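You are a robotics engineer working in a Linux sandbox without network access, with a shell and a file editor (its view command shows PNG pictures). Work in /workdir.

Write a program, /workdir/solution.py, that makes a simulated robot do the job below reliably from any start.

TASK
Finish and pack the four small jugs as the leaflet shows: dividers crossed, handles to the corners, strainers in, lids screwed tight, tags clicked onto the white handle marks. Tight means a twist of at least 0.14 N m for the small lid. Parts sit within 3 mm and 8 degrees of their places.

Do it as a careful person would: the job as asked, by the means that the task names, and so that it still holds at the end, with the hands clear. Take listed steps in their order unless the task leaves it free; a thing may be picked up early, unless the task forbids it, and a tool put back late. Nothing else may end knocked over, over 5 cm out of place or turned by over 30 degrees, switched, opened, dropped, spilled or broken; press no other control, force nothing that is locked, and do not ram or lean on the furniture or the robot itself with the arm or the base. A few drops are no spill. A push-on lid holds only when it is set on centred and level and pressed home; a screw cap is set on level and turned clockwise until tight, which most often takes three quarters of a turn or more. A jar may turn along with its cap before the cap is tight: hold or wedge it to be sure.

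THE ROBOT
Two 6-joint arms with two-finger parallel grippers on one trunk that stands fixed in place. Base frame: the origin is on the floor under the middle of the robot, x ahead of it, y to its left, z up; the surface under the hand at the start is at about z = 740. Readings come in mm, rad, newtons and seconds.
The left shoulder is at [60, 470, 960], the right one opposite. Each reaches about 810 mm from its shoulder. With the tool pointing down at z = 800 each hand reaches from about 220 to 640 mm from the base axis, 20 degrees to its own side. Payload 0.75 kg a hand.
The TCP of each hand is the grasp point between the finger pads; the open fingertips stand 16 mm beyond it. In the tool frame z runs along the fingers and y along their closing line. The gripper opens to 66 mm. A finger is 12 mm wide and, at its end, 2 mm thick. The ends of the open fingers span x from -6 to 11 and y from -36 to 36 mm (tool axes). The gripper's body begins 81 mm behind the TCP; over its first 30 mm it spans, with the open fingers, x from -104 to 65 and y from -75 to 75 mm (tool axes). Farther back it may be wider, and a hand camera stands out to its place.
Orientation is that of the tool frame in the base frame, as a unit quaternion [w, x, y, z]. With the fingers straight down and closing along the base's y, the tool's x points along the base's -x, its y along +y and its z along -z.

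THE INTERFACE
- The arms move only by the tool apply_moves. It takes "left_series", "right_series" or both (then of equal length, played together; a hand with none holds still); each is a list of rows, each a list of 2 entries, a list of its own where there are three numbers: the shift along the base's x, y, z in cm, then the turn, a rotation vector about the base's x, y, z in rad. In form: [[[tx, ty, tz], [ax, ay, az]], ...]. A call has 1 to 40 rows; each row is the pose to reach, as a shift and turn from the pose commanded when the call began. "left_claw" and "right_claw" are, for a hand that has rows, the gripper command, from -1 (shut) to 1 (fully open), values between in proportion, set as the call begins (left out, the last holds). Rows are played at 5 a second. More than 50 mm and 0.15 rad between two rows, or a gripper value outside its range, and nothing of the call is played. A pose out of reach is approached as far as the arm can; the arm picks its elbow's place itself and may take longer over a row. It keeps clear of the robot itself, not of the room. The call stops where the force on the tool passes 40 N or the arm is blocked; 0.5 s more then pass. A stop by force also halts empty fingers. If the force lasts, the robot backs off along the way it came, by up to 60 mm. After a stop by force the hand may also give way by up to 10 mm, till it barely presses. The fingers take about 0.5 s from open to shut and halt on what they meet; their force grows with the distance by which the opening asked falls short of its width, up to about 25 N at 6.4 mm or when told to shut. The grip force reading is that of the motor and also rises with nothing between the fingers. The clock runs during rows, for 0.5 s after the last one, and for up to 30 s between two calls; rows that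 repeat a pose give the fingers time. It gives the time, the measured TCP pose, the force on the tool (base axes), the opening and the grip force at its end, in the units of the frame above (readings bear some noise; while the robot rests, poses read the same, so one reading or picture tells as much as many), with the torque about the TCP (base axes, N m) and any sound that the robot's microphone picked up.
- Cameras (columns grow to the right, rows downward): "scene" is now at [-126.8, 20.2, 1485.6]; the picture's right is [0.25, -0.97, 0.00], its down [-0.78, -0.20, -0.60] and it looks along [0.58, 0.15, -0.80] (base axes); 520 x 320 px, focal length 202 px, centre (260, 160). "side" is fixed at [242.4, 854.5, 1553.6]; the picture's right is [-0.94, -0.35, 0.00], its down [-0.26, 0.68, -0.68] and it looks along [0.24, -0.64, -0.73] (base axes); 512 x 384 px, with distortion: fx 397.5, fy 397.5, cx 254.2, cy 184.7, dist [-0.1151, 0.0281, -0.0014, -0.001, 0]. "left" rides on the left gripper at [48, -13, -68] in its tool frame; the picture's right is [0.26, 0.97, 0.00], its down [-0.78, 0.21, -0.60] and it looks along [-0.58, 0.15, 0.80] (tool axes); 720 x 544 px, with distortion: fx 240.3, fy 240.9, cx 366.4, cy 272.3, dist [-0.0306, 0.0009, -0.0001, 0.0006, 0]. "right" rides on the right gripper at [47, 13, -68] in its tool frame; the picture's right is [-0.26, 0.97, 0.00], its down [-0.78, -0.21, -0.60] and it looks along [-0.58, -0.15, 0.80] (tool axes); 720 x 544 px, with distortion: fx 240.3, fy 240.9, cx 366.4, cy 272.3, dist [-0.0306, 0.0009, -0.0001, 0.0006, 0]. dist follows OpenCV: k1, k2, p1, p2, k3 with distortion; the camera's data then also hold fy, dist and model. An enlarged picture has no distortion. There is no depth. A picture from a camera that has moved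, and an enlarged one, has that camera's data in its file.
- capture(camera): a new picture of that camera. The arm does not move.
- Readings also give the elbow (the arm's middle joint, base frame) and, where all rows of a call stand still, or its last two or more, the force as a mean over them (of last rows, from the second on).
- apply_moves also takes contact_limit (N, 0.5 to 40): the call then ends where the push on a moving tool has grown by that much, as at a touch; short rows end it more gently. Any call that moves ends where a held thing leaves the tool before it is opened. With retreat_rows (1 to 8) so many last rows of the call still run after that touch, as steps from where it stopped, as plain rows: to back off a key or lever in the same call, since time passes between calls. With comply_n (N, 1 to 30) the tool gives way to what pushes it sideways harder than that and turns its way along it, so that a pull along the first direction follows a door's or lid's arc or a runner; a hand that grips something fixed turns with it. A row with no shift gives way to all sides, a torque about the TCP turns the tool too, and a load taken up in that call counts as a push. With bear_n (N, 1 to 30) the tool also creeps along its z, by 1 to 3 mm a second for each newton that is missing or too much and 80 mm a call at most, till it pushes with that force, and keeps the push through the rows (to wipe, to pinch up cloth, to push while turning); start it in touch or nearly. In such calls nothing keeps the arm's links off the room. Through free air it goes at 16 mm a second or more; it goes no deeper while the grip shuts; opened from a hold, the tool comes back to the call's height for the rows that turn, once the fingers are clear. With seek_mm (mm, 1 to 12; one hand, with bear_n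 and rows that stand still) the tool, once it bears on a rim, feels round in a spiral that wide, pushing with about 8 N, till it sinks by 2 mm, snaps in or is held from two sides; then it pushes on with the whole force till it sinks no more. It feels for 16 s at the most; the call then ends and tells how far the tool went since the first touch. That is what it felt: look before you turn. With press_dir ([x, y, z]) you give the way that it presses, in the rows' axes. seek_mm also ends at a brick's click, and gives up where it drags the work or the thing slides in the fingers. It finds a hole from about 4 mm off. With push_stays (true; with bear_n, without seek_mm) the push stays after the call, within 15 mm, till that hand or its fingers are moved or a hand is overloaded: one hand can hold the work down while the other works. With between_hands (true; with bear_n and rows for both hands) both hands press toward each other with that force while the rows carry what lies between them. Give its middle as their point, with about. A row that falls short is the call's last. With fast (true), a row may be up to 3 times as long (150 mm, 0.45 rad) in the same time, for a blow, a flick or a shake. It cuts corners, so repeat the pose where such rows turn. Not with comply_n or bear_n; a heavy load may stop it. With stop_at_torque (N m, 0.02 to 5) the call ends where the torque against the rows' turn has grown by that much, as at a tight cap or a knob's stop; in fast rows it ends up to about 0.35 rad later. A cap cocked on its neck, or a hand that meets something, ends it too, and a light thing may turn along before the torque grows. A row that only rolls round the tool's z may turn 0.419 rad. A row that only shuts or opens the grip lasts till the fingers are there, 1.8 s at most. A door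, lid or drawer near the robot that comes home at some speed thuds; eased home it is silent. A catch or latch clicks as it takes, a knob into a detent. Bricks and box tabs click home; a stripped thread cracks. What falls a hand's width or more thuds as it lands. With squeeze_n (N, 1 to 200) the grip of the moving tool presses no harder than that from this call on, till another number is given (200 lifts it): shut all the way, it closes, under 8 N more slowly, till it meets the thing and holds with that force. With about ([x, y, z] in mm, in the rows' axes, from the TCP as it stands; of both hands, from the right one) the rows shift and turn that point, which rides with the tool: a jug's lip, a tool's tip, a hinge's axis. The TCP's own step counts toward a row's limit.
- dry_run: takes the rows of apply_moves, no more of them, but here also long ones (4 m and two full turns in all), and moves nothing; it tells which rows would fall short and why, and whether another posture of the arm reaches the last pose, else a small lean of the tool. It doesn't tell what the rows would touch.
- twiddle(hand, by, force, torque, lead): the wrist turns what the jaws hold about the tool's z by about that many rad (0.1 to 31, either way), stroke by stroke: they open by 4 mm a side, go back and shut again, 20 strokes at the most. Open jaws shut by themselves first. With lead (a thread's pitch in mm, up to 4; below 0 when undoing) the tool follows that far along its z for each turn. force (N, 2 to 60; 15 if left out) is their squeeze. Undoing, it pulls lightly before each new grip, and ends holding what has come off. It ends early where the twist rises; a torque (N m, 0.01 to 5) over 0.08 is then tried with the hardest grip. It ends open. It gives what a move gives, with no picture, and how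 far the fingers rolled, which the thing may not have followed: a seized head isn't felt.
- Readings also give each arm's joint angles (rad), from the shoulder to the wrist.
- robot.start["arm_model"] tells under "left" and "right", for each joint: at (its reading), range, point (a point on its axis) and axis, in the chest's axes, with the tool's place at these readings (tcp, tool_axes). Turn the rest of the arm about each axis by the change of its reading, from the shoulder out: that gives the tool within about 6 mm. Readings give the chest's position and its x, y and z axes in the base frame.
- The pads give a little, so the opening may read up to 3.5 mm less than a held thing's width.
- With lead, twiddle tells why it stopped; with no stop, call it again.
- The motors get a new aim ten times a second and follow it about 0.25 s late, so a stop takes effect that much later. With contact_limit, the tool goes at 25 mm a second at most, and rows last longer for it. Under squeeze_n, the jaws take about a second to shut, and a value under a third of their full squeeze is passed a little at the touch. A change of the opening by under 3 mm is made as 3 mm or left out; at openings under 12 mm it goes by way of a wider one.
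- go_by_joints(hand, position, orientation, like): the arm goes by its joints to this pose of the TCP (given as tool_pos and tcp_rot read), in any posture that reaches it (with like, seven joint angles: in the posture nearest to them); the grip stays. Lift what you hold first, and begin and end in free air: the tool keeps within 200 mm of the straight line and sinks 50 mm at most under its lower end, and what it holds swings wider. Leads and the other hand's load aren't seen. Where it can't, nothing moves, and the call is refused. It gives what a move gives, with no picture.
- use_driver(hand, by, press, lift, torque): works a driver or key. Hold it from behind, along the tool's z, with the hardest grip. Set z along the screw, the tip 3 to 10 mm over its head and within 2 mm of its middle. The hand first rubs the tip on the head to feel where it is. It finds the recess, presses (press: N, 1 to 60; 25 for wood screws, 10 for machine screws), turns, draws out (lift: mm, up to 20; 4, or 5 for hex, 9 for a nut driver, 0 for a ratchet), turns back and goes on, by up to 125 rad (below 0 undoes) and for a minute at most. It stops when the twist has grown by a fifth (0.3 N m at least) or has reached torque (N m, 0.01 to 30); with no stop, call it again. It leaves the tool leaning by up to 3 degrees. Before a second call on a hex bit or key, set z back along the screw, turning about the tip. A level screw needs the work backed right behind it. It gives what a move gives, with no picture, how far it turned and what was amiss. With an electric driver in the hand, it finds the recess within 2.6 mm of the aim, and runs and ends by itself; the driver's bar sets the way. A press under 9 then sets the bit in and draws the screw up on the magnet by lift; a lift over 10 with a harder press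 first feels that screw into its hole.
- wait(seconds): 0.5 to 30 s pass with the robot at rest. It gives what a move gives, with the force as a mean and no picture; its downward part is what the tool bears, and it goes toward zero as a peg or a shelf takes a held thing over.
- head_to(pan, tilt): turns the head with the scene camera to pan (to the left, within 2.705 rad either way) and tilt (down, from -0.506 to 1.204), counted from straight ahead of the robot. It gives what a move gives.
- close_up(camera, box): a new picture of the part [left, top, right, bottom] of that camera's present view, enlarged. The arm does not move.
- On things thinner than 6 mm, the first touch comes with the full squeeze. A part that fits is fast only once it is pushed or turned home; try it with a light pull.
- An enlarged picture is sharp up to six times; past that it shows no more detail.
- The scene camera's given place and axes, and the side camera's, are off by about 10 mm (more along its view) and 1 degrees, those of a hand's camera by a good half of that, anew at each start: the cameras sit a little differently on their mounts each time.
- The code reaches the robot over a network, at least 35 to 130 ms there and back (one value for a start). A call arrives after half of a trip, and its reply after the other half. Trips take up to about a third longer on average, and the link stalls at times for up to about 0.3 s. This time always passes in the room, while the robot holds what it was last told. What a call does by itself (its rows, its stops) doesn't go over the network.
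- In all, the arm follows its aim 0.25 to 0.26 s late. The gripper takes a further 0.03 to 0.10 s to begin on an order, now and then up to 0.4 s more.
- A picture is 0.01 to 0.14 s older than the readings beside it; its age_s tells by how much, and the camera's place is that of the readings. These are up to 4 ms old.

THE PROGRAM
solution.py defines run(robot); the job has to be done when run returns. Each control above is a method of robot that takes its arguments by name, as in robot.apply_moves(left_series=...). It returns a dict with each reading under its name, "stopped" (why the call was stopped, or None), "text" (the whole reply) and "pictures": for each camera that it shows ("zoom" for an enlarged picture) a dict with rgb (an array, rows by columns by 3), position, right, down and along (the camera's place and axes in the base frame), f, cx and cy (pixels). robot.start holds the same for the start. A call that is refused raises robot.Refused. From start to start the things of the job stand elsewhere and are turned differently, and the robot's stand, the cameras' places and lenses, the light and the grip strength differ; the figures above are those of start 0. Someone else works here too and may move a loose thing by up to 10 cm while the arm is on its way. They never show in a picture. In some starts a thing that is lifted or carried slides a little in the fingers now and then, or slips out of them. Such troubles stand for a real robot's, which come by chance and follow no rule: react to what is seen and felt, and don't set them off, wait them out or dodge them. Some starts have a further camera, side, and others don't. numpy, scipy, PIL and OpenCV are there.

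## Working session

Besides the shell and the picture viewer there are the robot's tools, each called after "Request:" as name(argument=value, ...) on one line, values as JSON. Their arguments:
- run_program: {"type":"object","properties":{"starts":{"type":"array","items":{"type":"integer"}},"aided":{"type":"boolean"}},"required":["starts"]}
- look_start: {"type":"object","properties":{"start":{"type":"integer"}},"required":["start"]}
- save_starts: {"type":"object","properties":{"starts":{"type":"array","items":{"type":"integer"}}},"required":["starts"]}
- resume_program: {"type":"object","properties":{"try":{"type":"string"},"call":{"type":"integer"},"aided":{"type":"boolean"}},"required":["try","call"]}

Start 0 reads:
t: 0.0
left_tool_pos: [307.1, 175.6, 1060.4]
left_tcp_rot: [-0.004, 0.001, 1.0, 0.006]
left_ft_force: [0.1, -0.1, 1.3]
left_moment: [-0.01, 0.03, 0.01]
left_finger_gap: 66.0
left_gripper_force: 0.0
left_joint angles: [0.874, 0.094, 0.0, 1.454, -0.002, 1.607, 0.871]
left_elbow: [116.1, 402.9, 1253.0]
right_tool_pos: [269.3, -104.2, 1067.2]
right_tcp_rot: [-0.003, -0.004, 1.0, -0.007]
right_ft_force: [0.2, 0.8, 0.3]
right_moment: [-0.03, 0.02, 0.0]
right_finger_gap: 66.0
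right_gripper_force: 0.1
right_joint angles: [1.051, 0.229, 0.0, 1.248, 0.0, 1.681, 1.044]
right_elbow: [123.0, -360.9, 1238.8]
chest position: [-0.1, 0.2, 959.9]
chest axes: [[1.0, 0.0004, 0.0], [-0.0004, 1.0, 0.0], [0.0, 0.0, 1.0]]
head pan, tilt: [0.248, 0.932]
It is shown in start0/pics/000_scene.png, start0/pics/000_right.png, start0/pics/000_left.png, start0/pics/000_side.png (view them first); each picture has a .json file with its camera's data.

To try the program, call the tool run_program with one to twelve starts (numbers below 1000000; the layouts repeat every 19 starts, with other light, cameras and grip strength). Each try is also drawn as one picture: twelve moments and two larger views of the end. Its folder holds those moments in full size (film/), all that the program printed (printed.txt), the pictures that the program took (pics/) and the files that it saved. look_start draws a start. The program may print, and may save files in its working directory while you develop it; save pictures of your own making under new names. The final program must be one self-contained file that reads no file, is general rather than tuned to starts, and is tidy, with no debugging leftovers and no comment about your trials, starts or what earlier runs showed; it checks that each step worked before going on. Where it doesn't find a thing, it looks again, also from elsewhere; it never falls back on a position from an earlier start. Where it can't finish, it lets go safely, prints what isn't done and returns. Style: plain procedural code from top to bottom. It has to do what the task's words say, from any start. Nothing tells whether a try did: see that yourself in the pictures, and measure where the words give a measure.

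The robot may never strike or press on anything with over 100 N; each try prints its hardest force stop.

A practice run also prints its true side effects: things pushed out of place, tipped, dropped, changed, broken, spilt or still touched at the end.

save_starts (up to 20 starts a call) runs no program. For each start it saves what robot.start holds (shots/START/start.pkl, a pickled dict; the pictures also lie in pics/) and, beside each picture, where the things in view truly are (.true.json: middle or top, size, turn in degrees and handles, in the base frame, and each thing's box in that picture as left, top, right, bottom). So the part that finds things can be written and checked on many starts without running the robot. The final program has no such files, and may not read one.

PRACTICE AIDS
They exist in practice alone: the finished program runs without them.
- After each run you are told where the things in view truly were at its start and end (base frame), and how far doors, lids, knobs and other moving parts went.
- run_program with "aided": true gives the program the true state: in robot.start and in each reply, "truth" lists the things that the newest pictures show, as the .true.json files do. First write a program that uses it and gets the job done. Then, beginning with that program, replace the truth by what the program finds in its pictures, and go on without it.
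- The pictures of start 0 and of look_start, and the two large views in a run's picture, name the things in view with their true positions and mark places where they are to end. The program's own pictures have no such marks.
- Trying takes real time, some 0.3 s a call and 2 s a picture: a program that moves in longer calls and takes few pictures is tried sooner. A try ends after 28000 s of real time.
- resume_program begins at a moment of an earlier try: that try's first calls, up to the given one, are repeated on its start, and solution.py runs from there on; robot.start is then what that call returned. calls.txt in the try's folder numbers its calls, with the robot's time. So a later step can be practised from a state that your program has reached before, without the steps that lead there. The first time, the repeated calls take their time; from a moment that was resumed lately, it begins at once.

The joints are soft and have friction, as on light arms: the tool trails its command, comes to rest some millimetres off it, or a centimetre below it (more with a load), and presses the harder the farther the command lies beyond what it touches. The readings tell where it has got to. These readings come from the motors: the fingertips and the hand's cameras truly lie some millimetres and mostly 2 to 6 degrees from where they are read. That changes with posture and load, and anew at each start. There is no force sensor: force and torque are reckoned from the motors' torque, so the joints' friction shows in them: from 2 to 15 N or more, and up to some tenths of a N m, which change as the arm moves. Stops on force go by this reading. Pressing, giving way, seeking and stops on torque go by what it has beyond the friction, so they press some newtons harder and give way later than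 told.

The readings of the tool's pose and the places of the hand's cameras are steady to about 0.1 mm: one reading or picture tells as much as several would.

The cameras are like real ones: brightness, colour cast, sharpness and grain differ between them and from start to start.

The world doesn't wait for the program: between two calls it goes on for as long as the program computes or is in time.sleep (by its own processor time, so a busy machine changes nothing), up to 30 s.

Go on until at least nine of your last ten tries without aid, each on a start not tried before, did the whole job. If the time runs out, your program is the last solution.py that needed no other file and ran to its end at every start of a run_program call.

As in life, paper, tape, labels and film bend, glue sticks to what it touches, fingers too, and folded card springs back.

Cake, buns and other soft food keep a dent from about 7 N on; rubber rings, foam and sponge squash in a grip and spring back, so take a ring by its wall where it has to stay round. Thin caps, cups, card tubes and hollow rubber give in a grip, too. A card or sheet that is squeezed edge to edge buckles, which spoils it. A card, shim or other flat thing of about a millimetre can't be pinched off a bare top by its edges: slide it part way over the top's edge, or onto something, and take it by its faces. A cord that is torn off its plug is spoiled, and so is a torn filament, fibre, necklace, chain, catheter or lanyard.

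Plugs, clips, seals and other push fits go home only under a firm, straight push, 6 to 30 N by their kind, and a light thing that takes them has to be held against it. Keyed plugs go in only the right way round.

```bash
cd /workdir; ls -laR . | head -50; cat start0/pics/*.json; nproc; free -g; python3 -V
```

```text
.:
total 16
drwxr-xr-x  4 agent agent 4096 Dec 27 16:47 .
drwxr-xr-x 22 root  root  4096 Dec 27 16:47 ..
drwxr-xr-x  2 agent agent 4096 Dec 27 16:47 pics
drwxr-xr-x  3 agent agent 4096 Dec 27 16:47 start0

./pics:
total 8
drwxr-xr-x 2 agent agent 4096 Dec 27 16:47 .
drwxr-xr-x 4 agent agent 4096 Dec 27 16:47 ..

./start0:
total 12
drwxr-xr-x 3 agent agent 4096 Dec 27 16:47 .
drwxr-xr-x 4 agent agent 4096 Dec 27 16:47 ..
drwxr-xr-x 2 agent agent 4096 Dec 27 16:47 pics

./start0/pics:
total 1656
drwxr-xr-x 2 agent agent   4096 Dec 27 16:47 .
drwxr-xr-x 3 agent agent   4096 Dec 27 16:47 ..
-rw-r--r-- 1 agent agent    274 Jan  1  1970 000_left.json
-rw-r--r-- 1 agent agent 590730 Jan  1  1970 000_left.png
-rw-r--r-- 1 agent agent    277 Jan  1  1970 000_right.json
-rw-r--r-- 1 agent agent 498025 Jan  1  1970 000_right.png
-rw-r--r-- 1 agent agent    196 Jan  1  1970 000_scene.json
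-rw-r--r-- 1 agent agent 256653 Jan  1  1970 000_scene.png
-rw-r--r-- 1 agent agent    274 Jan  1  1970 000_side.json
-rw-r--r-- 1 agent agent 315628 Jan  1  1970 000_side.png
{"position": [260.1, 161.4, 1127.8], "right": [-0.2551, 0.9669, 0.0135], "down": [0.7801, 0.1975, 0.5936], "along": [0.5713, 0.162, -0.8046], "f": 240.3, "cx": 366.4, "cy": 272.3, "fy": 240.9, "dist": [-0.0306, 0.0009, -0.0001, 0.0006, 0], "model": "radial", "age_s": 0.046}{"position": [222.9, -91.0, 1135.5], "right": [0.2488, 0.9684, -0.0155], "down": [0.7817, -0.1913, 0.5936], "along": [0.5719, -0.1598, -0.8046], "f": 240.3, "cx": 366.4, "cy": 272.3, "fy": 240.9, "dist": [-0.0306, 0.0009, -0.0001, 0.0006, 0], "model": "radial", "age_s": 0.038}{"position": [-126.8, 20.2, 1485.6], "right": [0.2458, -0.9693, 0.0], "down": [-0.7778, -0.1973, -0.5967], "along": [0.5784, 0.1467, -0.8024], "f": 201.8, "cx": 260.0, "cy": 160.0, "age_s": 0.032}{"position": [242.4, 854.5, 1553.6], "right": [-0.937, -0.3493, 0.0], "down": [-0.255, 0.6841, -0.6833], "along": [0.2387, -0.6403, -0.7301], "f": 397.5, "cx": 254.2, "cy": 184.7, "fy": 397.5, "dist": [-0.1151, 0.0281, -0.0014, -0.001, 0], "model": "radial", "age_s": 0.081}2
               total        used        free      shared  buff/cache   available
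Mem:               3           0           3           0           0           3
Swap:              0           0           0
Python 3.13.15
```

View /workdir/start0/pics/000_scene.png

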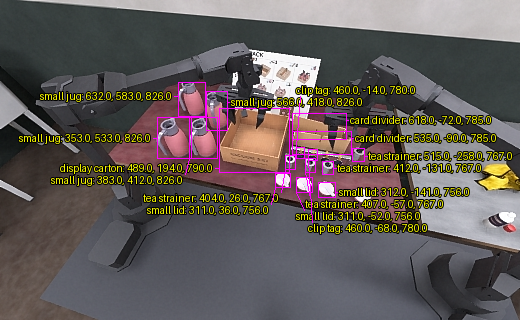

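View /workdir/start0/pics/000_right.png

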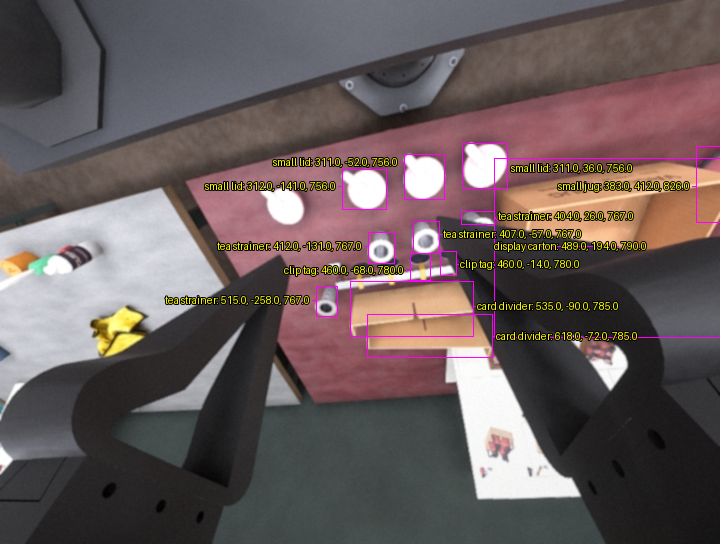

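View /workdir/start0/pics/000_left.png

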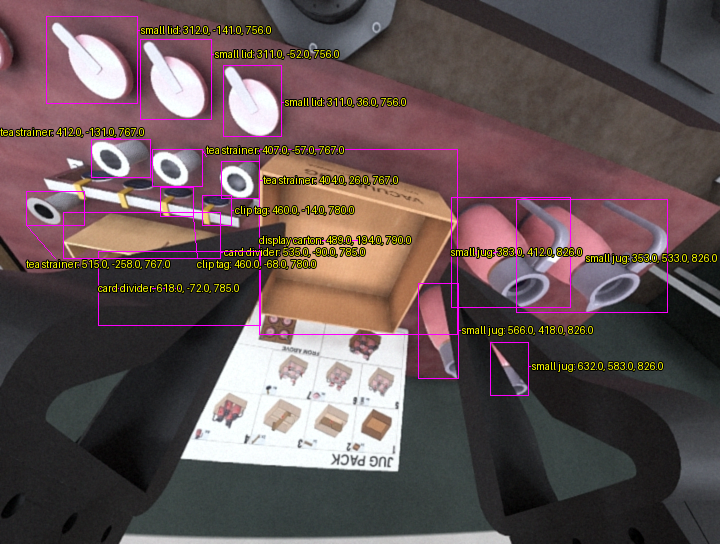

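View /workdir/start0/pics/000_side.png

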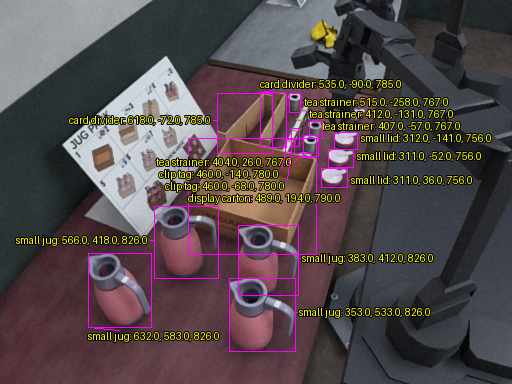

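Request:
save_starts(starts=[0,1,2,3,4,5,6,7,8,9,10,11,12,13,14,15,16,17,18])

```text
shots/0: start.pkl, pics/000_scene.true.json, pics/000_right.true.json, pics/000_left.true.json, pics/000_side.true.json
shots/1: start.pkl, pics/000_scene.true.json, pics/000_right.true.json, pics/000_left.true.json, pics/000_side.true.json
shots/2: start.pkl, pics/000_scene.true.json, pics/000_right.true.json, pics/000_left.true.json, pics/000_side.true.json
shots/3: start.pkl, pics/000_scene.true.json, pics/000_right.true.json, pics/000_left.true.json, pics/000_side.true.json
shots/4: start.pkl, pics/000_scene.true.json, pics/000_right.true.json, pics/000_left.true.json, pics/000_side.true.json
shots/5: start.pkl, 
shots/6: start.pkl, pics/000_scene.true.json, pics/000_right.true.json, pics/000_left.true.json, pics/000_side.true.json
shots/7: start.pkl, pics/000_scene.true.json, pics/000_right.true.json, pics/000_left.true.json, pics/000_side.true.json
shots/8: start.pkl, pics/000_scene.true.json, pics/000_right.true.json, pics/000_left.true.json, pics/000_side.true.json
shots/9: start.pkl, pics/000_scene.true.json, pics/000_right.true.json, pics/000_left.true.json, pics/000_side.true.json
shots/10: start.pkl, 
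shots/11: start.pkl, 
shots/12: start.pkl, 
shots/13: start.pkl, 
shots/14: start.pkl, pics/000_scene.true.json, pics/000_right.true.json, pics/000_left.true.json, pics/000_side.true.json
shots/15: start.pkl, pics/000_scene.true.json, pics/000_right.true.json, pics/000_left.true.json, pics/000_side.true.json
shots/16: start.pkl, pics/000_scene.true.json, pics/000_right.true.json, pics/000_left.true.json, pics/000_side.true.json
shots/17: start.pkl, pics/000_scene.true.json, pics/000_right.true.json, pics/000_left.true.json, pics/000_side.true.json
shots/18: start.pkl, pics/000_scene.true.json, pics/000_right.true.json, pics/000_left.true.json, pics/000_side.true.json
```

```bash
cd /workdir; ls shots/0 shots/0/pics shots/5 shots/5/pics shots/1/pics; cat shots/0/pics/000_scene.true.json; echo; python3 -c "
import pickle,numpy as np
d=pickle.load(open('shots/0/start.pkl','rb'))
for k,v in d.items():
    if k=='pictures':
        for c,p in v.items(): print(c,{kk:(vv.shape if kk=='rgb' else vv) for kk,vv in p.items()})
    else: print(k,v)
"
```

```text
shots/0:
pics
start.pkl

shots/0/pics:
000_left.json
000_left.png
000_left.true.json
000_right.json
000_right.png
000_right.true.json
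000_scene.json
000_scene.png
000_scene.true.json
000_side.json
000_side.png
000_side.true.json

shots/1/pics:
000_left.json
000_left.png
000_left.true.json
000_right.json
000_right.png
000_right.true.json
000_scene.json
000_scene.png
000_scene.true.json
000_side.json
000_side.png
000_side.true.json

shots/5:
pics
start.pkl

shots/5/pics:
000_left.json
000_left.png
000_right.json
000_right.png
000_scene.json
000_scene.png
000_side.json
000_side.png
{"time_s": 0.0, "things": [{"name": "display carton", "centre": [489.0, 194.0, 790.0], "size": [251.0, 251.0, 100.0], "yaw": -90.0, "tilt": 0, "foot_top_z": [740.0, 840.0], "box": [219, 108, 289, 172]}, {"name": "card divider", "centre": [535.0, -90.0, 785.0], "size": [240.0, 56.0, 90.0], "yaw": -90.0, "tilt": 0, "foot_top_z": [740.0, 830.0], "box": [292, 131, 351, 154]}, {"name": "card divider", "centre": [618.0, -72.0, 785.0], "size": [240.0, 56.0, 90.0], "yaw": -99.0, "tilt": 180, "foot_top_z": [740.0, 830.0], "box": [292, 113, 346, 139]}, {"name": "small jug", "centre": [383.0, 412.0, 826.0], "size": [128.0, 88.0, 172.0], "yaw": -2.0, "tilt": 0, "foot_top_z": [740.0, 912.0], "box": [189, 117, 217, 158]}, {"name": "tea strainer", "centre": [404.0, 26.0, 767.0], "size": [42.0, 42.0, 54.0], "yaw": -86.0, "tilt": 0, "foot_top_z": [740.0, 794.0], "box": [285, 155, 295, 169]}, {"name": "small jug", "centre": [353.0, 533.0, 826.0], "size": [128.0, 88.0, 172.0], "yaw": -5.0, "tilt": 0, "foot_top_z": [740.0, 912.0], "box": [157, 117, 191, 158]}, {"name": "tea strainer", "centre": [407.0, -57.0, 767.0], "size": [42.0, 42.0, 54.0], "yaw": -103.0, "tilt": 0, "foot_top_z": [740.0, 794.0], "box": [305, 158, 315, 172]}, {"name": "small jug", "centre": [566.0, 418.0, 826.0], "size": [128.0, 88.0, 172.0], "yaw": 19.0, "tilt": 0, "foot_top_z":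 [740.0, 912.0], "box": [206, 91, 227, 130]}, {"name": "tea strainer", "centre": [412.0, -131.0, 767.0], "size": [42.0, 42.0, 54.0], "yaw": -92.0, "tilt": 0, "foot_top_z": [740.0, 794.0], "box": [322, 161, 333, 174]}, {"name": "small jug", "centre": [632.0, 583.0, 826.0], "size": [128.0, 88.0, 172.0], "yaw": -9.0, "tilt": 0, "foot_top_z": [740.0, 912.0], "box": [178, 82, 205, 116]}, {"name": "tea strainer", "centre": [515.0, -258.0, 767.0], "size": [42.0, 42.0, 54.0], "yaw": -88.0, "tilt": 0, "foot_top_z": [740.0, 794.0], "box": [352, 148, 364, 161]}, {"name": "small lid", "centre": [311.0, 36.0, 756.0], "size": [73.0, 59.0, 32.0], "yaw": 38.0, "tilt": 0, "foot_top_z": [740.0, 772.0], "box": [275, 173, 290, 187]}, {"name": "clip tag", "centre": [460.0, -14.0, 780.0], "size": [36.0, 21.0, 55.0], "yaw": -90.0, "tilt": 0, "foot_top_z": [753.0, 808.0], "box": [296, 147, 304, 158]}, {"name": "small lid", "centre": [311.0, -52.0, 756.0], "size": [73.0, 59.0, 32.0], "yaw": 32.0, "tilt": 0, "foot_top_z": [740.0, 772.0], "box": [296, 177, 312, 192]}, {"name": "clip tag", "centre": [460.0, -68.0, 780.0], "size": [36.0, 21.0, 55.0], "yaw": -90.0, "tilt": 0, "foot_top_z": [753.0, 808.0], "box": [308, 149, 317, 160]}, {"name": "small lid", "centre": [312.0, -141.0, 756.0], "size": [73.0, 59.0, 32.0], "yaw": 43.0, "tilt": 0, "foot_top_z": [740.0, 772.0], "box": [318, 182, 335, 197]}]}
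stopped None
text t: 0.0
left_tool_pos: [307.1, 175.6, 1060.4]
left_tcp_rot: [-0.004, 0.001, 1.0, 0.006]
left_ft_force: [0.1, -0.1, 1.3]
left_moment: [-0.01, 0.03, 0.01]
left_finger_gap: 66.0
left_gripper_force: 0.0
left_joint angles: [0.874, 0.094, 0.0, 1.454, -0.002, 1.607, 0.871]
left_elbow: [116.1, 402.9, 1253.0]
right_tool_pos: [269.3, -104.2, 1067.2]
right_tcp_rot: [-0.003, -0.004, 1.0, -0.007]
right_ft_force: [0.2, 0.8, 0.3]
right_moment: [-0.03, 0.02, 0.0]
right_finger_gap: 66.0
right_gripper_force: 0.1
right_joint angles: [1.051, 0.229, 0.0, 1.248, 0.0, 1.681, 1.044]
right_elbow: [123.0, -360.9, 1238.8]
chest position: [-0.1, 0.2, 959.9]
chest axes: [[1.0, 0.0004, 0.0], [-0.0004, 1.0, 0.0], [0.0, 0.0, 1.0]]
head pan, tilt: [0.248, 0.932]
t 0.0
left_tool_pos [307.1, 175.6, 1060.4]
left_tcp_rot [-0.004, 0.001, 1.0, 0.006]
left_ft_force [0.1, -0.1, 1.3]
left_moment [-0.01, 0.03, 0.01]
left_finger_gap 66.0
left_gripper_force 0.0
left_joint angles [0.874, 0.094, 0.0, 1.454, -0.002, 1.607, 0.871]
left_elbow [116.1, 402.9, 1253.0]
right_tool_pos [269.3, -104.2, 1067.2]
right_tcp_rot [-0.003, -0.004, 1.0, -0.007]
right_ft_force [0.2, 0.8, 0.3]
right_moment [-0.03, 0.02, 0.0]
right_finger_gap 66.0
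right_gripper_force 0.1
right_joint angles [1.051, 0.229, 0.0, 1.248, 0.0, 1.681, 1.044]
right_elbow [123.0, -360.9, 1238.8]
chest position [-0.1, 0.2, 959.9]
chest axes [[1.0, 0.0004, 0.0], [-0.0004, 1.0, 0.0], [0.0, 0.0, 1.0]]
head pan, tilt [0.248, 0.932]
scene {'position': array([-126.8,   20.2, 1485.6]), 'right': array([ 0.2458, -0.9693,  0.    ]), 'down': array([-0.7778, -0.1973, -0.5967]), 'along': array([ 0.5784,  0.1467, -0.8024]), 'f': 201.8, 'cx': 260.0, 'cy': 160.0, 'age_s': 0.032, 'rgb': (320, 520, 3)}
right {'position': array([ 222.9,  -91. , 1135.5]), 'right': array([ 0.2488,  0.9684, -0.0155]), 'down': array([ 0.7817, -0.1913,  0.5936]), 'along': array([ 0.5719, -0.1598, -0.8046]), 'f': 240.3, 'cx': 366.4, 'cy': 272.3, 'fy': 240.9, 'dist': array([-0.0306,  0.0009, -0.0001,  0.0006,  0.    ]), 'model': 'radial', 'age_s': 0.038, 'rgb': (544, 720, 3)}
left {'position': array([ 260.1,  161.4, 1127.8]), 'right': array([-0.2551,  0.9669,  0.0135]), 'down': array([0.7801, 0.1975, 0.5936]), 'along': array([ 0.5713,  0.162 , -0.8046]), 'f': 240.3, 'cx': 366.4, 'cy': 272.3, 'fy': 240.9, 'dist': array([-0.0306,  0.0009, -0.0001,  0.0006,  0.    ]), 'model': 'radial', 'age_s': 0.046, 'rgb': (544, 720, 3)}
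side {'position': array([ 242.4,  854.5, 1553.6]), 'right': array([-0.937 , -0.3493,  0.    ]), 'down': array([-0.255 ,  0.6841, -0.6833]), 'along': array([ 0.2387, -0.6403, -0.7301]), 'f': 397.5, 'cx': 254.2, 'cy': 184.7, 'fy': 397.5, 'dist': array([-0.1151,  0.0281, -0.0014, -0.001 ,  0.    ]), 'model': 'radial', 'age_s': 0.081, 'rgb': (384, 512, 3)}
arm_model {'left': {'at': [0.87354, 0.09425, 0.0, 1.45334, -0.00175, 1.60797, 0.87092], 'range': [[-3.05433, 3.05433], [-1.81514, 1.22173], [0.0, 0.0], [0.03491, 3.10669], [-3.05433, 3.05433], [-1.8326, 2.19911], [-3.05433, 3.05433]], 'point': [[60.0, 470.0, -48.0], [60.0, 470.0, 0.0], [60.0, 470.0, 0.0], [116.2, 402.9, 293.1], [244.6, 249.6, 297.7], [308.8, 173.0, 300.0], [308.0, 174.2, 195.3]], 'axis': [[0.0, 0.0, -1.0], [0.7666, 0.6421, 0.0], [0.0, 0.0, 0.0], [0.7666, 0.6421, 0.0], [-0.6419, 0.7664, -0.0231], [0.7666, 0.6421, 0.0018], [0.0077, -0.0119, 0.9999]], 'slides': [False, False, False, False, False, False, False], 'tcp': [307.3, 175.4, 100.3], 'tool_axes': [[-1.0, 0.0018, 0.0069], [0.0019, 0.9999, 0.0119], [-0.0069, 0.0119, -0.9999]]}, 'right': {'at': [1.05156, 0.22829, 0.0, 1.24843, -0.00017, 1.68145, 1.04423], 'range': [[-3.05433, 3.05433], [-1.81514, 1.22173], [0.0, 0.0], [0.03491, 3.10669], [-3.05433, 3.05433], [-1.8326, 2.19911], [-3.05433, 3.05433]], 'point': [[60.0, -470.0, -48.1], [60.0, -470.0, 0.0], [60.0, -470.0, 0.0], [122.5, -360.7, 278.7], [221.3, -187.8, 297.5], [270.7, -101.4, 306.9], [269.9, -102.9, 202.2]], 'axis': [[0.0, 0.0, 1.0], [-0.8682, 0.4963, 0.0], [0.0, 0.0, 0.0], [-0.8682, 0.4963, 0.0], [0.4941, 0.8643, 0.0939], [-0.8682, 0.4963, -0.0001], [-0.0081, -0.0144, -0.9999]], 'slides': [False, False, False, False, False, False, False], 'tcp': [269.2, -104.3, 107.2], 'tool_axes': [[-1.0, -0.0064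, 0.0074], [-0.0065, 0.9999, -0.0144], [-0.0073, -0.0144, -0.9999]]}}
```

```bash
cd /workdir; cat > tr.py <<'E'
import json,glob,sys
for s in range(19):
    th={}
    for f in sorted(glob.glob(f'shots/{s}/pics/*.true.json')):
        for t in json.load(open(f))['things']:
            th[(t['name'],tuple(t['centre']))]=t
    print('== start',s)
    for k in sorted(th):
        t=th[k]
        print('  ',t['name'],t['centre'],t['size'],t['yaw'],t['tilt'],{kk:v for kk,v in t.items() if kk not in('name','centre','size','yaw','tilt','box','foot_top_z')})
E
python3 tr.py | head -150; python3 -c "
from PIL import Image
ims=[Image.open(f'shots/{s}/pics/000_scene.png') for s in range(19)]
W,H=520,320
for part,rng in enumerate([range(0,9),range(9,19)]):
    M=Image.new('RGB',(W*3,H*((len(rng)+2)//3)))
    for i,s in enumerate(rng): M.paste(ims[s],((i%3)*W,(i//3)*H))
    M.save(f'/tmp/m{part}.png')
"
```

```text
== start 0
   card divider [535.0, -90.0, 785.0] [240.0, 56.0, 90.0] -90.0 0 {}
   card divider [618.0, -72.0, 785.0] [240.0, 56.0, 90.0] -99.0 180 {}
   clip tag [460.0, -68.0, 780.0] [36.0, 21.0, 55.0] -90.0 0 {}
   clip tag [460.0, -14.0, 780.0] [36.0, 21.0, 55.0] -90.0 0 {}
   display carton [489.0, 194.0, 790.0] [251.0, 251.0, 100.0] -90.0 0 {}
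   small jug [353.0, 533.0, 826.0] [128.0, 88.0, 172.0] -5.0 0 {}
   small jug [383.0, 412.0, 826.0] [128.0, 88.0, 172.0] -2.0 0 {}
   small jug [566.0, 418.0, 826.0] [128.0, 88.0, 172.0] 19.0 0 {}
   small jug [632.0, 583.0, 826.0] [128.0, 88.0, 172.0] -9.0 0 {}
   small lid [311.0, -52.0, 756.0] [73.0, 59.0, 32.0] 32.0 0 {}
   small lid [311.0, 36.0, 756.0] [73.0, 59.0, 32.0] 38.0 0 {}
   small lid [312.0, -141.0, 756.0] [73.0, 59.0, 32.0] 43.0 0 {}
   tea strainer [404.0, 26.0, 767.0] [42.0, 42.0, 54.0] -86.0 0 {}
   tea strainer [407.0, -57.0, 767.0] [42.0, 42.0, 54.0] -103.0 0 {}
   tea strainer [412.0, -131.0, 767.0] [42.0, 42.0, 54.0] -92.0 0 {}
   tea strainer [515.0, -258.0, 767.0] [42.0, 42.0, 54.0] -88.0 0 {}
== start 1
   card divider [519.0, -61.0, 785.0] [240.0, 56.0, 90.0] -88.0 0 {}
   card divider [606.0, -98.0, 785.0] [240.0, 56.0, 90.0] -85.0 180 {}
   clip tag [460.0, -68.0, 780.0] [36.0, 21.0, 55.0] -90.0 0 {}
   clip tag [460.0, -14.0, 780.0] [36.0, 21.0, 55.0] -90.0 0 {}
   display carton [470.0, 215.0, 790.0] [251.0, 251.0, 100.0] -89.0 0 {}
   small jug [357.0, 587.0, 826.0] [128.0, 88.0, 172.0] 2.0 0 {}
   small jug [379.0, 427.0, 826.0] [128.0, 88.0, 172.0] 9.0 0 {}
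   small jug [536.0, 600.0, 826.0] [128.0, 88.0, 172.0] -38.0 0 {}
   small jug [560.0, 432.0, 826.0] [128.0, 88.0, 172.0] -8.0 0 {}
   small lid [311.0, -52.0, 756.0] [73.0, 59.0, 32.0] 32.0 0 {}
   small lid [311.0, 36.0, 756.0] [73.0, 59.0, 32.0] 38.0 0 {}
   small lid [312.0, -141.0, 756.0] [73.0, 59.0, 32.0] 43.0 0 {}
   tea strainer [400.0, -129.0, 767.0] [42.0, 42.0, 54.0] -85.0 0 {}
   tea strainer [402.0, 40.0, 767.0] [42.0, 42.0, 54.0] -102.0 0 {}
   tea strainer [404.0, -43.0, 767.0] [42.0, 42.0, 54.0] -83.0 0 {}
   tea strainer [407.0, -199.0, 767.0] [42.0, 42.0, 54.0] -100.0 0 {}
== start 2
   card divider [526.0, -91.0, 785.0] [240.0, 56.0, 90.0] -87.0 0 {}
   card divider [630.0, -89.0, 785.0] [240.0, 56.0, 90.0] -91.0 180 {}
   clip tag [460.0, -68.0, 780.0] [36.0, 21.0, 55.0] -90.0 0 {}
   clip tag [460.0, -14.0, 780.0] [36.0, 21.0, 55.0] -90.0 0 {}
   display carton [505.0, 190.0, 790.0] [251.0, 251.0, 100.0] -92.0 0 {}
   small jug [355.0, 577.0, 826.0] [128.0, 88.0, 172.0] 2.0 0 {}
   small jug [359.0, 419.0, 826.0] [128.0, 88.0, 172.0] 8.0 0 {}
   small jug [577.0, 440.0, 826.0] [128.0, 88.0, 172.0] -13.0 0 {}
   small jug [595.0, 585.0, 826.0] [128.0, 88.0, 172.0] -12.0 0 {}
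   small lid [311.0, -52.0, 756.0] [73.0, 59.0, 32.0] 32.0 0 {}
   small lid [311.0, 36.0, 756.0] [73.0, 59.0, 32.0] 38.0 0 {}
   small lid [312.0, -141.0, 756.0] [73.0, 59.0, 32.0] 43.0 0 {}
   tea strainer [315.0, 152.0, 767.0] [42.0, 42.0, 54.0] -55.0 0 {}
   tea strainer [397.0, -211.0, 767.0] [42.0, 42.0, 54.0] -90.0 0 {}
   tea strainer [397.0, -140.0, 767.0] [42.0, 42.0, 54.0] -92.0 0 {}
   tea strainer [398.0, -61.0, 767.0] [42.0, 42.0, 54.0] -93.0 0 {}
== start 3
   card divider [529.0, -101.0, 785.0] [240.0, 56.0, 90.0] -90.0 0 {}
   card divider [613.0, -116.0, 785.0] [240.0, 56.0, 90.0] -88.0 180 {}
   clip tag [460.0, -68.0, 780.0] [36.0, 21.0, 55.0] -90.0 0 {}
   clip tag [460.0, -14.0, 780.0] [36.0, 21.0, 55.0] -90.0 0 {}
   display carton [460.0, 210.0, 790.0] [251.0, 251.0, 100.0] -90.0 0 {}
   small jug [367.0, 585.0, 826.0] [128.0, 88.0, 172.0] 28.0 0 {}
   small jug [370.0, 423.0, 826.0] [128.0, 88.0, 172.0] 26.0 0 {}
   small jug [589.0, 409.0, 826.0] [128.0, 88.0, 172.0] -14.0 0 {}
   small jug [594.0, 576.0, 826.0] [128.0, 88.0, 172.0] -26.0 0 {}
   small lid [311.0, -52.0, 756.0] [73.0, 59.0, 32.0] 32.0 0 {}
   small lid [311.0, 36.0, 756.0] [73.0, 59.0, 32.0] 38.0 0 {}
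   small lid [312.0, -141.0, 756.0] [73.0, 59.0, 32.0] 43.0 0 {}
   tea strainer [396.0, 16.0, 767.0] [42.0, 42.0, 54.0] -94.0 0 {}
   tea strainer [397.0, -68.0, 767.0] [42.0, 42.0, 54.0] -90.0 0 {}
   tea strainer [401.0, -197.0, 767.0] [42.0, 42.0, 54.0] -91.0 0 {}
   tea strainer [407.0, -137.0, 767.0] [42.0, 42.0, 54.0] -91.0 0 {}
== start 4
   card divider [525.0, -91.0, 785.0] [240.0, 56.0, 90.0] -91.0 0 {}
   card divider [607.0, -93.0, 785.0] [240.0, 56.0, 90.0] -94.0 180 {}
   clip tag [460.0, -68.0, 780.0] [36.0, 21.0, 55.0] -90.0 0 {}
   clip tag [460.0, -14.0, 780.0] [36.0, 21.0, 55.0] -90.0 0 {}
   display carton [473.0, 220.0, 790.0] [251.0, 251.0, 100.0] -90.0 0 {}
   small jug [336.0, 530.0, 826.0] [128.0, 88.0, 172.0] 1.0 0 {}
   small jug [338.0, 416.0, 826.0] [128.0, 88.0, 172.0] -10.0 0 {}
   small jug [528.0, 442.0, 826.0] [128.0, 88.0, 172.0] -18.0 0 {}
   small jug [554.0, 622.0, 826.0] [128.0, 88.0, 172.0] 24.0 0 {}
   small lid [311.0, -52.0, 756.0] [73.0, 59.0, 32.0] 32.0 0 {}
   small lid [311.0, 36.0, 756.0] [73.0, 59.0, 32.0] 38.0 0 {}
   small lid [312.0, -141.0, 756.0] [73.0, 59.0, 32.0] 43.0 0 {}
   tea strainer [397.0, -141.0, 767.0] [42.0, 42.0, 54.0] -95.0 0 {}
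   tea strainer [397.0, -55.0, 767.0] [42.0, 42.0, 54.0] -86.0 0 {}
   tea strainer [397.0, 20.0, 767.0] [42.0, 42.0, 54.0] -90.0 0 {}
   tea strainer [404.0, -220.0, 767.0] [42.0, 42.0, 54.0] -76.0 0 {}
== start 5
== start 6
   card divider [519.0, -78.0, 785.0] [240.0, 56.0, 90.0] -93.0 0 {}
   card divider [608.0, -102.0, 785.0] [240.0, 56.0, 90.0] -86.0 180 {}
   clip tag [460.0, -68.0, 780.0] [36.0, 21.0, 55.0] -90.0 0 {}
   clip tag [460.0, -14.0, 780.0] [36.0, 21.0, 55.0] -90.0 0 {}
   display carton [460.0, 210.0, 790.0] [251.0, 251.0, 100.0] -90.0 0 {}
   small jug [352.0, 592.0, 826.0] [128.0, 88.0, 172.0] 36.0 0 {}
   small jug [354.0, 442.0, 826.0] [128.0, 88.0, 172.0] -6.0 0 {}
   small jug [548.0, 437.0, 826.0] [128.0, 88.0, 172.0] 29.0 0 {}
   small jug [599.0, 605.0, 826.0] [128.0, 88.0, 172.0] 5.0 0 {}
   small lid [311.0, -52.0, 756.0] [73.0, 59.0, 32.0] 32.0 0 {}
   small lid [311.0, 36.0, 756.0] [73.0, 59.0, 32.0] 38.0 0 {}
   small lid [312.0, -141.0, 756.0] [73.0, 59.0, 32.0] 43.0 0 {}
   tea strainer [397.0, -57.0, 767.0] [42.0, 42.0, 54.0] -90.0 0 {}
   tea strainer [401.0, -216.0, 767.0] [42.0, 42.0, 54.0] -104.0 0 {}
   tea strainer [403.0, 16.0, 767.0] [42.0, 42.0, 54.0] -90.0 0 {}
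   tea strainer [406.0, -129.0, 767.0] [42.0, 42.0, 54.0] -66.0 0 {}
== start 7
   card divider [533.0, -112.0, 785.0] [240.0, 56.0, 90.0] -89.0 0 {}
   card divider [645.0, -121.0, 785.0] [240.0, 56.0, 90.0] -91.0 180 {}
   clip tag [460.0, -68.0, 780.0] [36.0, 21.0, 55.0] -90.0 0 {}
   clip tag [460.0, -14.0, 780.0] [36.0, 21.0, 55.0] -90.0 0 {}
   display carton [441.0, 216.0, 790.0] [251.0, 251.0, 100.0] -92.0 0 {}
   small jug [361.0, 591.0, 826.0] [128.0, 88.0, 172.0] 3.0 0 {}
   small jug [386.0, 448.0, 826.0] [128.0, 88.0, 172.0] 0.0 0 {}
   small jug [523.0, 577.0, 826.0] [128.0, 88.0, 172.0] 9.0 0 {}
   small jug [561.0, 418.0, 826.0] [128.0, 88.0, 172.0] 5.0 0 {}
   small lid [311.0, -52.0, 756.0] [73.0, 59.0, 32.0] 32.0 0 {}
   small lid [311.0, 36.0, 756.0] [73.0, 59.0, 32.0] 38.0 0 {}
   small lid [312.0, -141.0, 756.0] [73.0, 59.0, 32.0] 43.0 0 {}
   tea strainer [397.0, -57.0, 767.0] [42.0, 42.0, 54.0] -90.0 0 {}
   tea strainer [400.0, 5.0, 767.0] [42.0, 42.0, 54.0] -100.0 0 {}
   tea strainer [401.0, -146.0, 767.0] [42.0, 42.0, 54.0] -81.0 0 {}
   tea strainer [405.0, -227.0, 767.0] [42.0, 42.0, 54.0] -77.0 0 {}
== start 8
   card divider [523.0, -109.0, 785.0] [240.0, 56.0, 90.0] -89.0 0 {}
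   card divider [600.0, -90.0, 785.0] [240.0, 56.0, 90.0] -90.0 180 {}
   clip tag [460.0, -68.0, 780.0] [36.0, 21.0, 55.0] -90.0 0 {}
   clip tag [460.0, -14.0, 780.0] [36.0, 21.0, 55.0] -90.0 0 {}
   display carton [460.0, 210.0, 790.0] [251.0, 251.0, 100.0] -90.0 0 {}
   small jug [353.0, 601.0, 826.0] [128.0, 88.0, 172.0] 32.0 0 {}
   small jug [354.0, 425.0, 826.0] [128.0, 88.0, 172.0] 0.0 0 {}
   small jug [557.0, 422.0, 826.0] [128.0, 88.0, 172.0] 12.0 0 {}
   small jug [611.0, 566.0, 826.0] [128.0, 88.0, 172.0] -22.0 0 {}
   small lid [311.0, -52.0, 756.0] [73.0, 59.0, 32.0] 32.0 0 {}
   small lid [311.0, 36.0, 756.0] [73.0, 59.0, 32.0] 38.0 0 {}
   small lid [312.0, -141.0, 756.0] [73.0, 59.0, 32.0] 43.0 0 {}
   tea strainer [397.0, -134.0, 767.0] [42.0, 42.0, 54.0] -90.0 0 {}
   tea strainer [398.0, 13.0, 767.0] [42.0, 42.0, 54.0] -86.0 0 {}
   tea strainer [399.0, -70.0, 767.0] [42.0, 42.0, 54.0] -83.0 0 {}
   tea strainer [407.0, -213.0, 767.0] [42.0, 42.0, 54.0] -82.0 0 {}
== start 9
   card divider [522.0, -109.0, 785.0] [240.0, 56.0, 90.0] -88.0 0 {}
   card divider [633.0, -56.0, 785.0] [240.0, 56.0, 90.0] -85.0 180 {}
   clip tag [460.0, -68.0, 780.0] [36.0, 21.0, 55.0] -90.0 0 {}
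   clip tag [460.0, -14.0, 780.0] [36.0, 21.0, 55.0] -90.0 0 {}
   display carton [459.0, 212.0, 790.0] [251.0, 251.0, 100.0] -91.0 0 {}
   small jug [349.0, 410.0, 826.0] [128.0, 88.0, 172.0] 2.0 0 {}
   small jug [366.0, 543.0, 826.0] [128.0, 88.0, 172.0] -18.0 0 {}
   small jug [583.0, 444.0, 826.0] [128.0, 88.0, 172.0] 5.0 0 {}
   small jug [620.0, 605.0, 826.0] [128.0, 88.0, 172.0] 7.0 0 {}
   small lid [311.0, -52.0, 756.0] [73.0, 59.0, 32.0] 32.0 0 {}
   small lid [311.0, 36.0, 756.0] [73.0, 59.0, 32.0] 38.0 0 {}
   small lid [312.0, -141.0, 756.0] [73.0, 59.0, 32.0] 43.0 0 {}
```

View /tmp/m0.png

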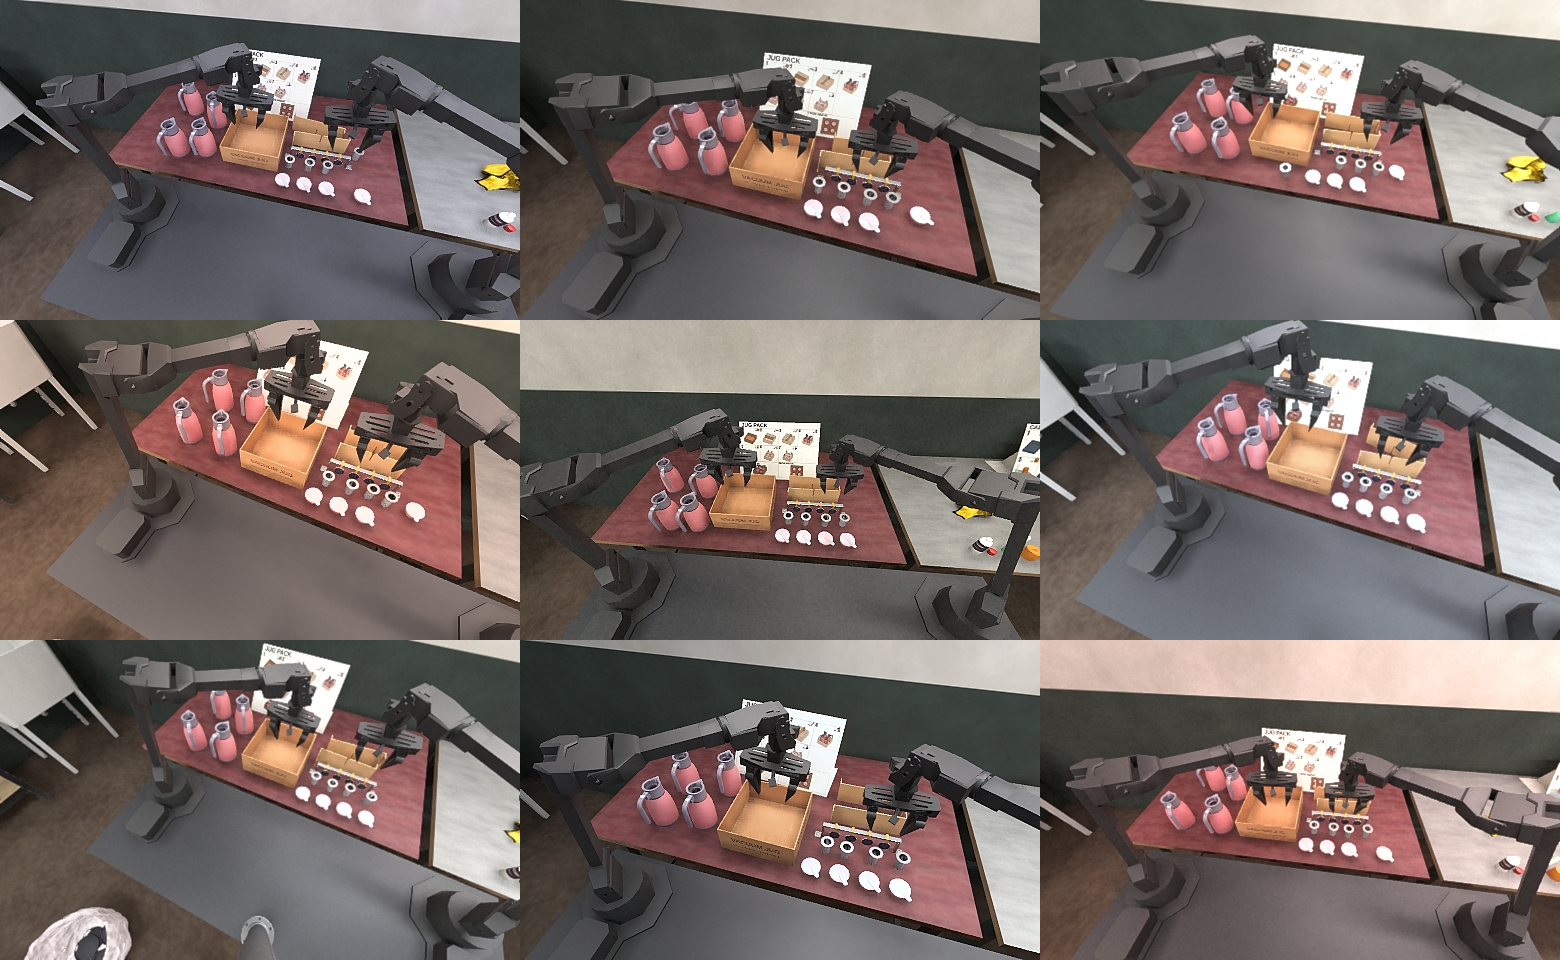

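View /tmp/m1.png

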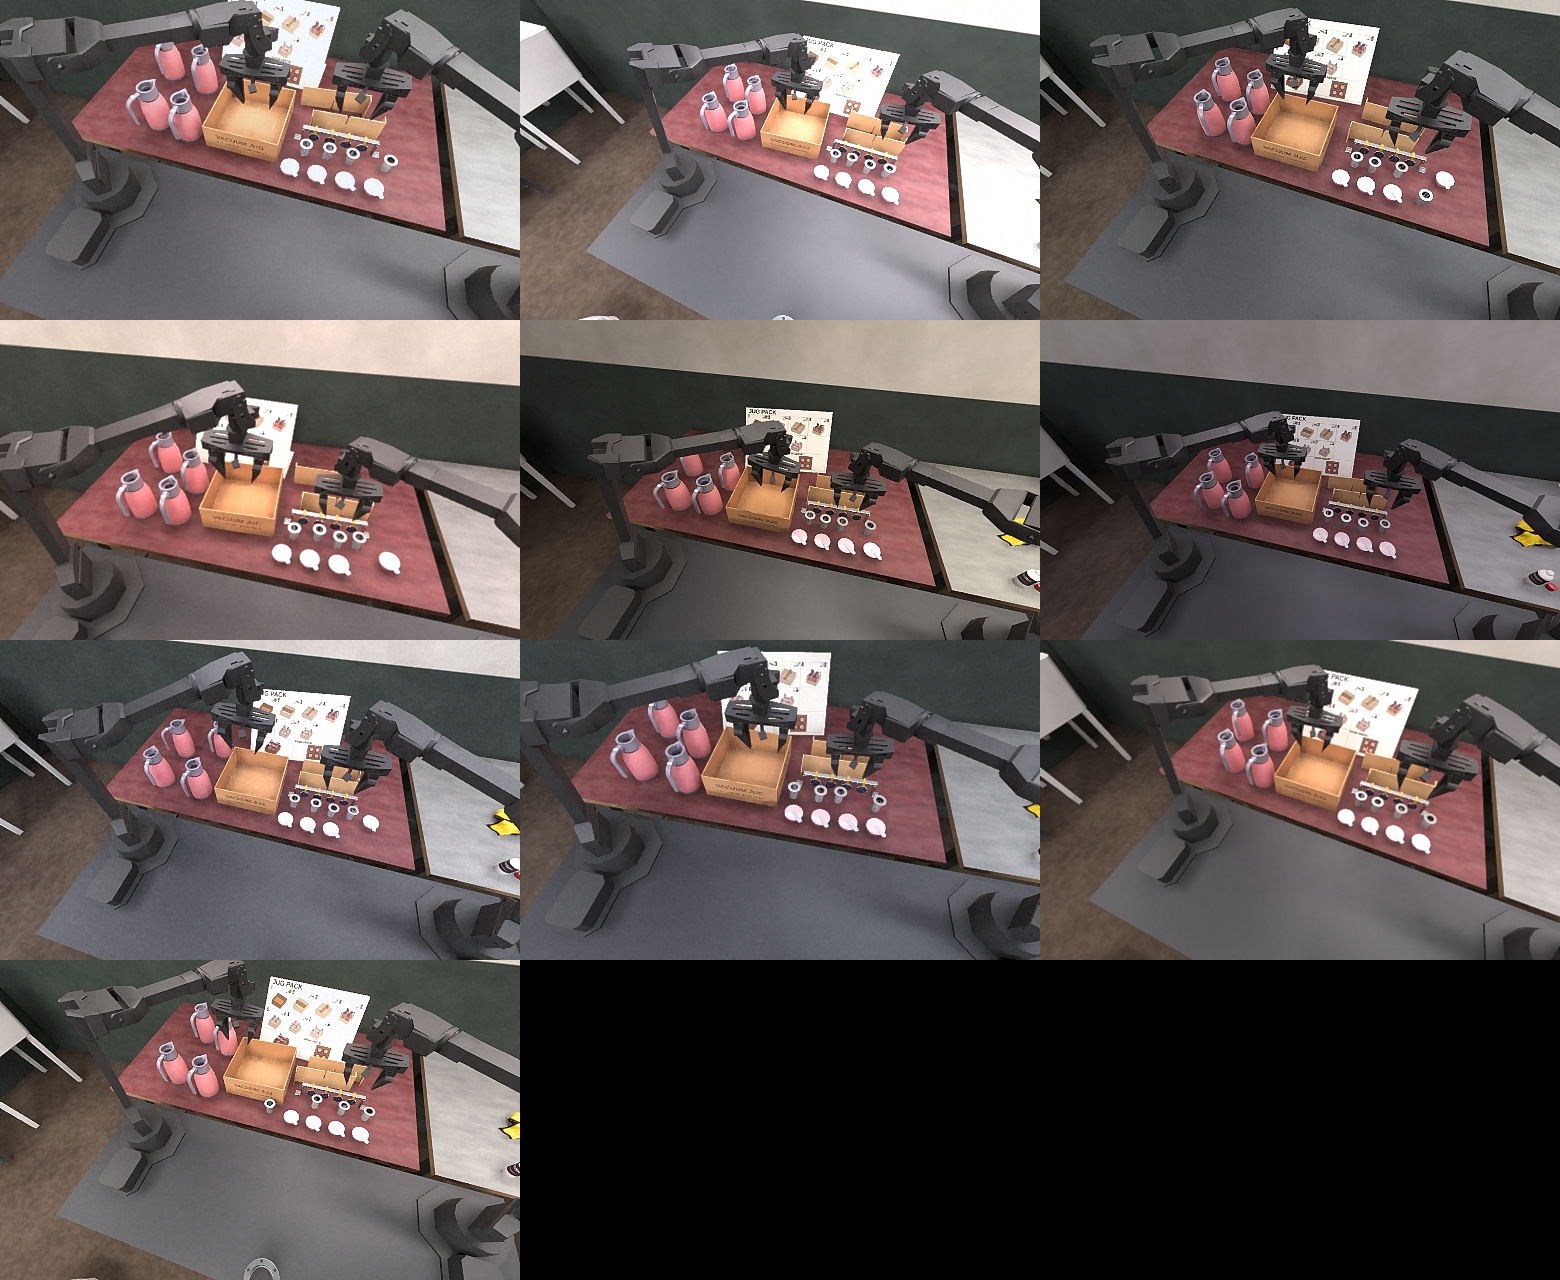

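```bash
cd /workdir; python3 tr.py | tail -n +150 | grep -v "clip tag \[460.0, -\(68\|14\)" | grep -v "small lid \[31[12].0, \(-52\|36\|-141\)" | cut -c1-90 | sed 's/\[[0-9.]*, [0-9.]*, [0-9.]*\] \(-\?[0-9.]* [0-9]* \)/\1/' | awk '{printf "%s;", $0} END {print ""}' | sed 's/  */ /g; s/==/\n==/g; s/\.0//g; s/{}//g'
cat > solution.py <<'E'
import numpy as np
from scipy.spatial.transform import Rotation as R
from PIL import Image
def run(robot):
    def sv(r,name,key='zoom'):
        Image.fromarray(r['pictures'][key]['rgb']).save(name+'.png')
    r=robot.apply_moves(left_series=[[[-1.0*i,3*i,0.5*i],[0,0,0]] for i in range(1,9)], right_series=[[[-0.5*i,-3*i,0],[0,0,0]] for i in range(1,9)])
    print(r['text']); print(r.keys(), r['pictures'].keys())
    r=robot.head_to(pan=0.15,tilt=0.7)
    print(r['text']); print(r.keys(), r['pictures'].keys())
    r=robot.capture(camera='scene')
    print(r['text'])
    p=r['pictures']['scene']
    def proj(X):
        d=np.array(X)-p['position']; return p['cx']+p['f']*d@p['right']/(d@p['along']),p['cy']+p['f']*d@p['down']/(d@p['along'])
    for name,X,w in [('leaf',[720,170,880],55),('tags',[460,-90,780],35),('div',[570,-90,780],40),('jugs',[460,500,820],55),('lids',[350,-80,760],45)]:
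        u,v=proj(X)
        r=robot.close_up(camera='scene',box=[int(u-w),int(v-w*0.8),int(u+w),int(v+w*0.8)])
        print(r['text'],{k:(v.shape if k=='rgb' else v) for k,v in r['pictures']['zoom'].items()})
        sv(r,name)
E
```

```text
 tea strainer [398, 6, 767] -82 0 ; tea strainer [403, -144, 767] -90 0 ; tea strainer [404, -70, 767] -84 0 ; tea strainer [410, -261, 767] -51 0 ;
== start 10;
== start 11;
== start 12;
== start 13;
== start 14; card divider [525, -102, 785] -88 0 ; card divider [611, -70, 785] -86 180 ; display carton [490, 212, 790] -90 0 ; small jug [339, 415, 826] -10 0 ; small jug [359, 550, 826] -7 0 ; small jug [519, 598, 826] 6 0 ; small jug [526, 414, 826] 10 0 ; tea strainer [396, -124, 767] -86 0 ; tea strainer [402, -53, 767] -87 0 ; tea strainer [409, 23, 767] -84 0 ; tea strainer [411, -211, 767] -94 0 ;
== start 15; card divider [520, -98, 785] -91 0 ; card divider [597, -102, 785] -89 180 ; display carton [460, 210, 790] -90 0 ; small jug [351, 426, 826] -8 0 ; small jug [367, 608, 826] 15 0 ; small jug [571, 616, 826] -32 0 ; small jug [618, 423, 826] -18 0 ; tea strainer [397, -134, 767] -90 0 ; tea strainer [403, -64, 767] -95 0 ; tea strainer [404, 22, 767] -98 0 ; tea strainer [405, -207, 767] -100 0 ;
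== start 16; card divider [517, -78, 785] -90 0 ; card divider [603, -103, 785] -88 180 ; display carton [470, 224, 790] -91 0 ; small jug [355, 426, 826] 5 0 ; small jug [376, 607, 826] -5 0 ; small jug [521, 454, 826] -8 0 ; small jug [604, 609, 826] 6 0 ; tea strainer [398, 53, 767] -91 0 ; tea strainer [399, -229, 767] -82 0 ; tea strainer [402, -36, 767] -73 0 ; tea strainer [410, -102, 767] -100 0 ;
== start 17; card divider [519, -108, 785] -89 0 ; card divider [604, -70, 785] -87 180 ; display carton [460, 210, 790] -90 0 ; small jug [349, 405, 826] -5 0 ; small jug [371, 551, 826] 21 0 ; small jug [561, 447, 826] -10 0 ; small jug [561, 614, 826] 21 0 ; tea strainer [403, -234, 767] -70 0 ; tea strainer [403, -50, 767] -93 0 ; tea strainer [406, 13, 767] -91 0 ; tea strainer [407, -135, 767] -95 0 ;
== start 18; card divider [529, -49, 785] -88 0 ; card divider [600, -90, 785] -90 180 ; display carton [500, 217, 790] -90 0 ; small jug [342, 422, 826] -10 0 ; small jug [370, 574, 826] 1 0 ; small jug [604, 430, 826] -11 0 ; small jug [658, 567, 826] -10 0 ; tea strainer [334, 133, 767] -91 0 ; tea strainer [407, -146, 767] -85 0 ; tea strainer [408, -240, 767] -88 0 ; tea strainer [410, -40, 767] -94 0 ;
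```

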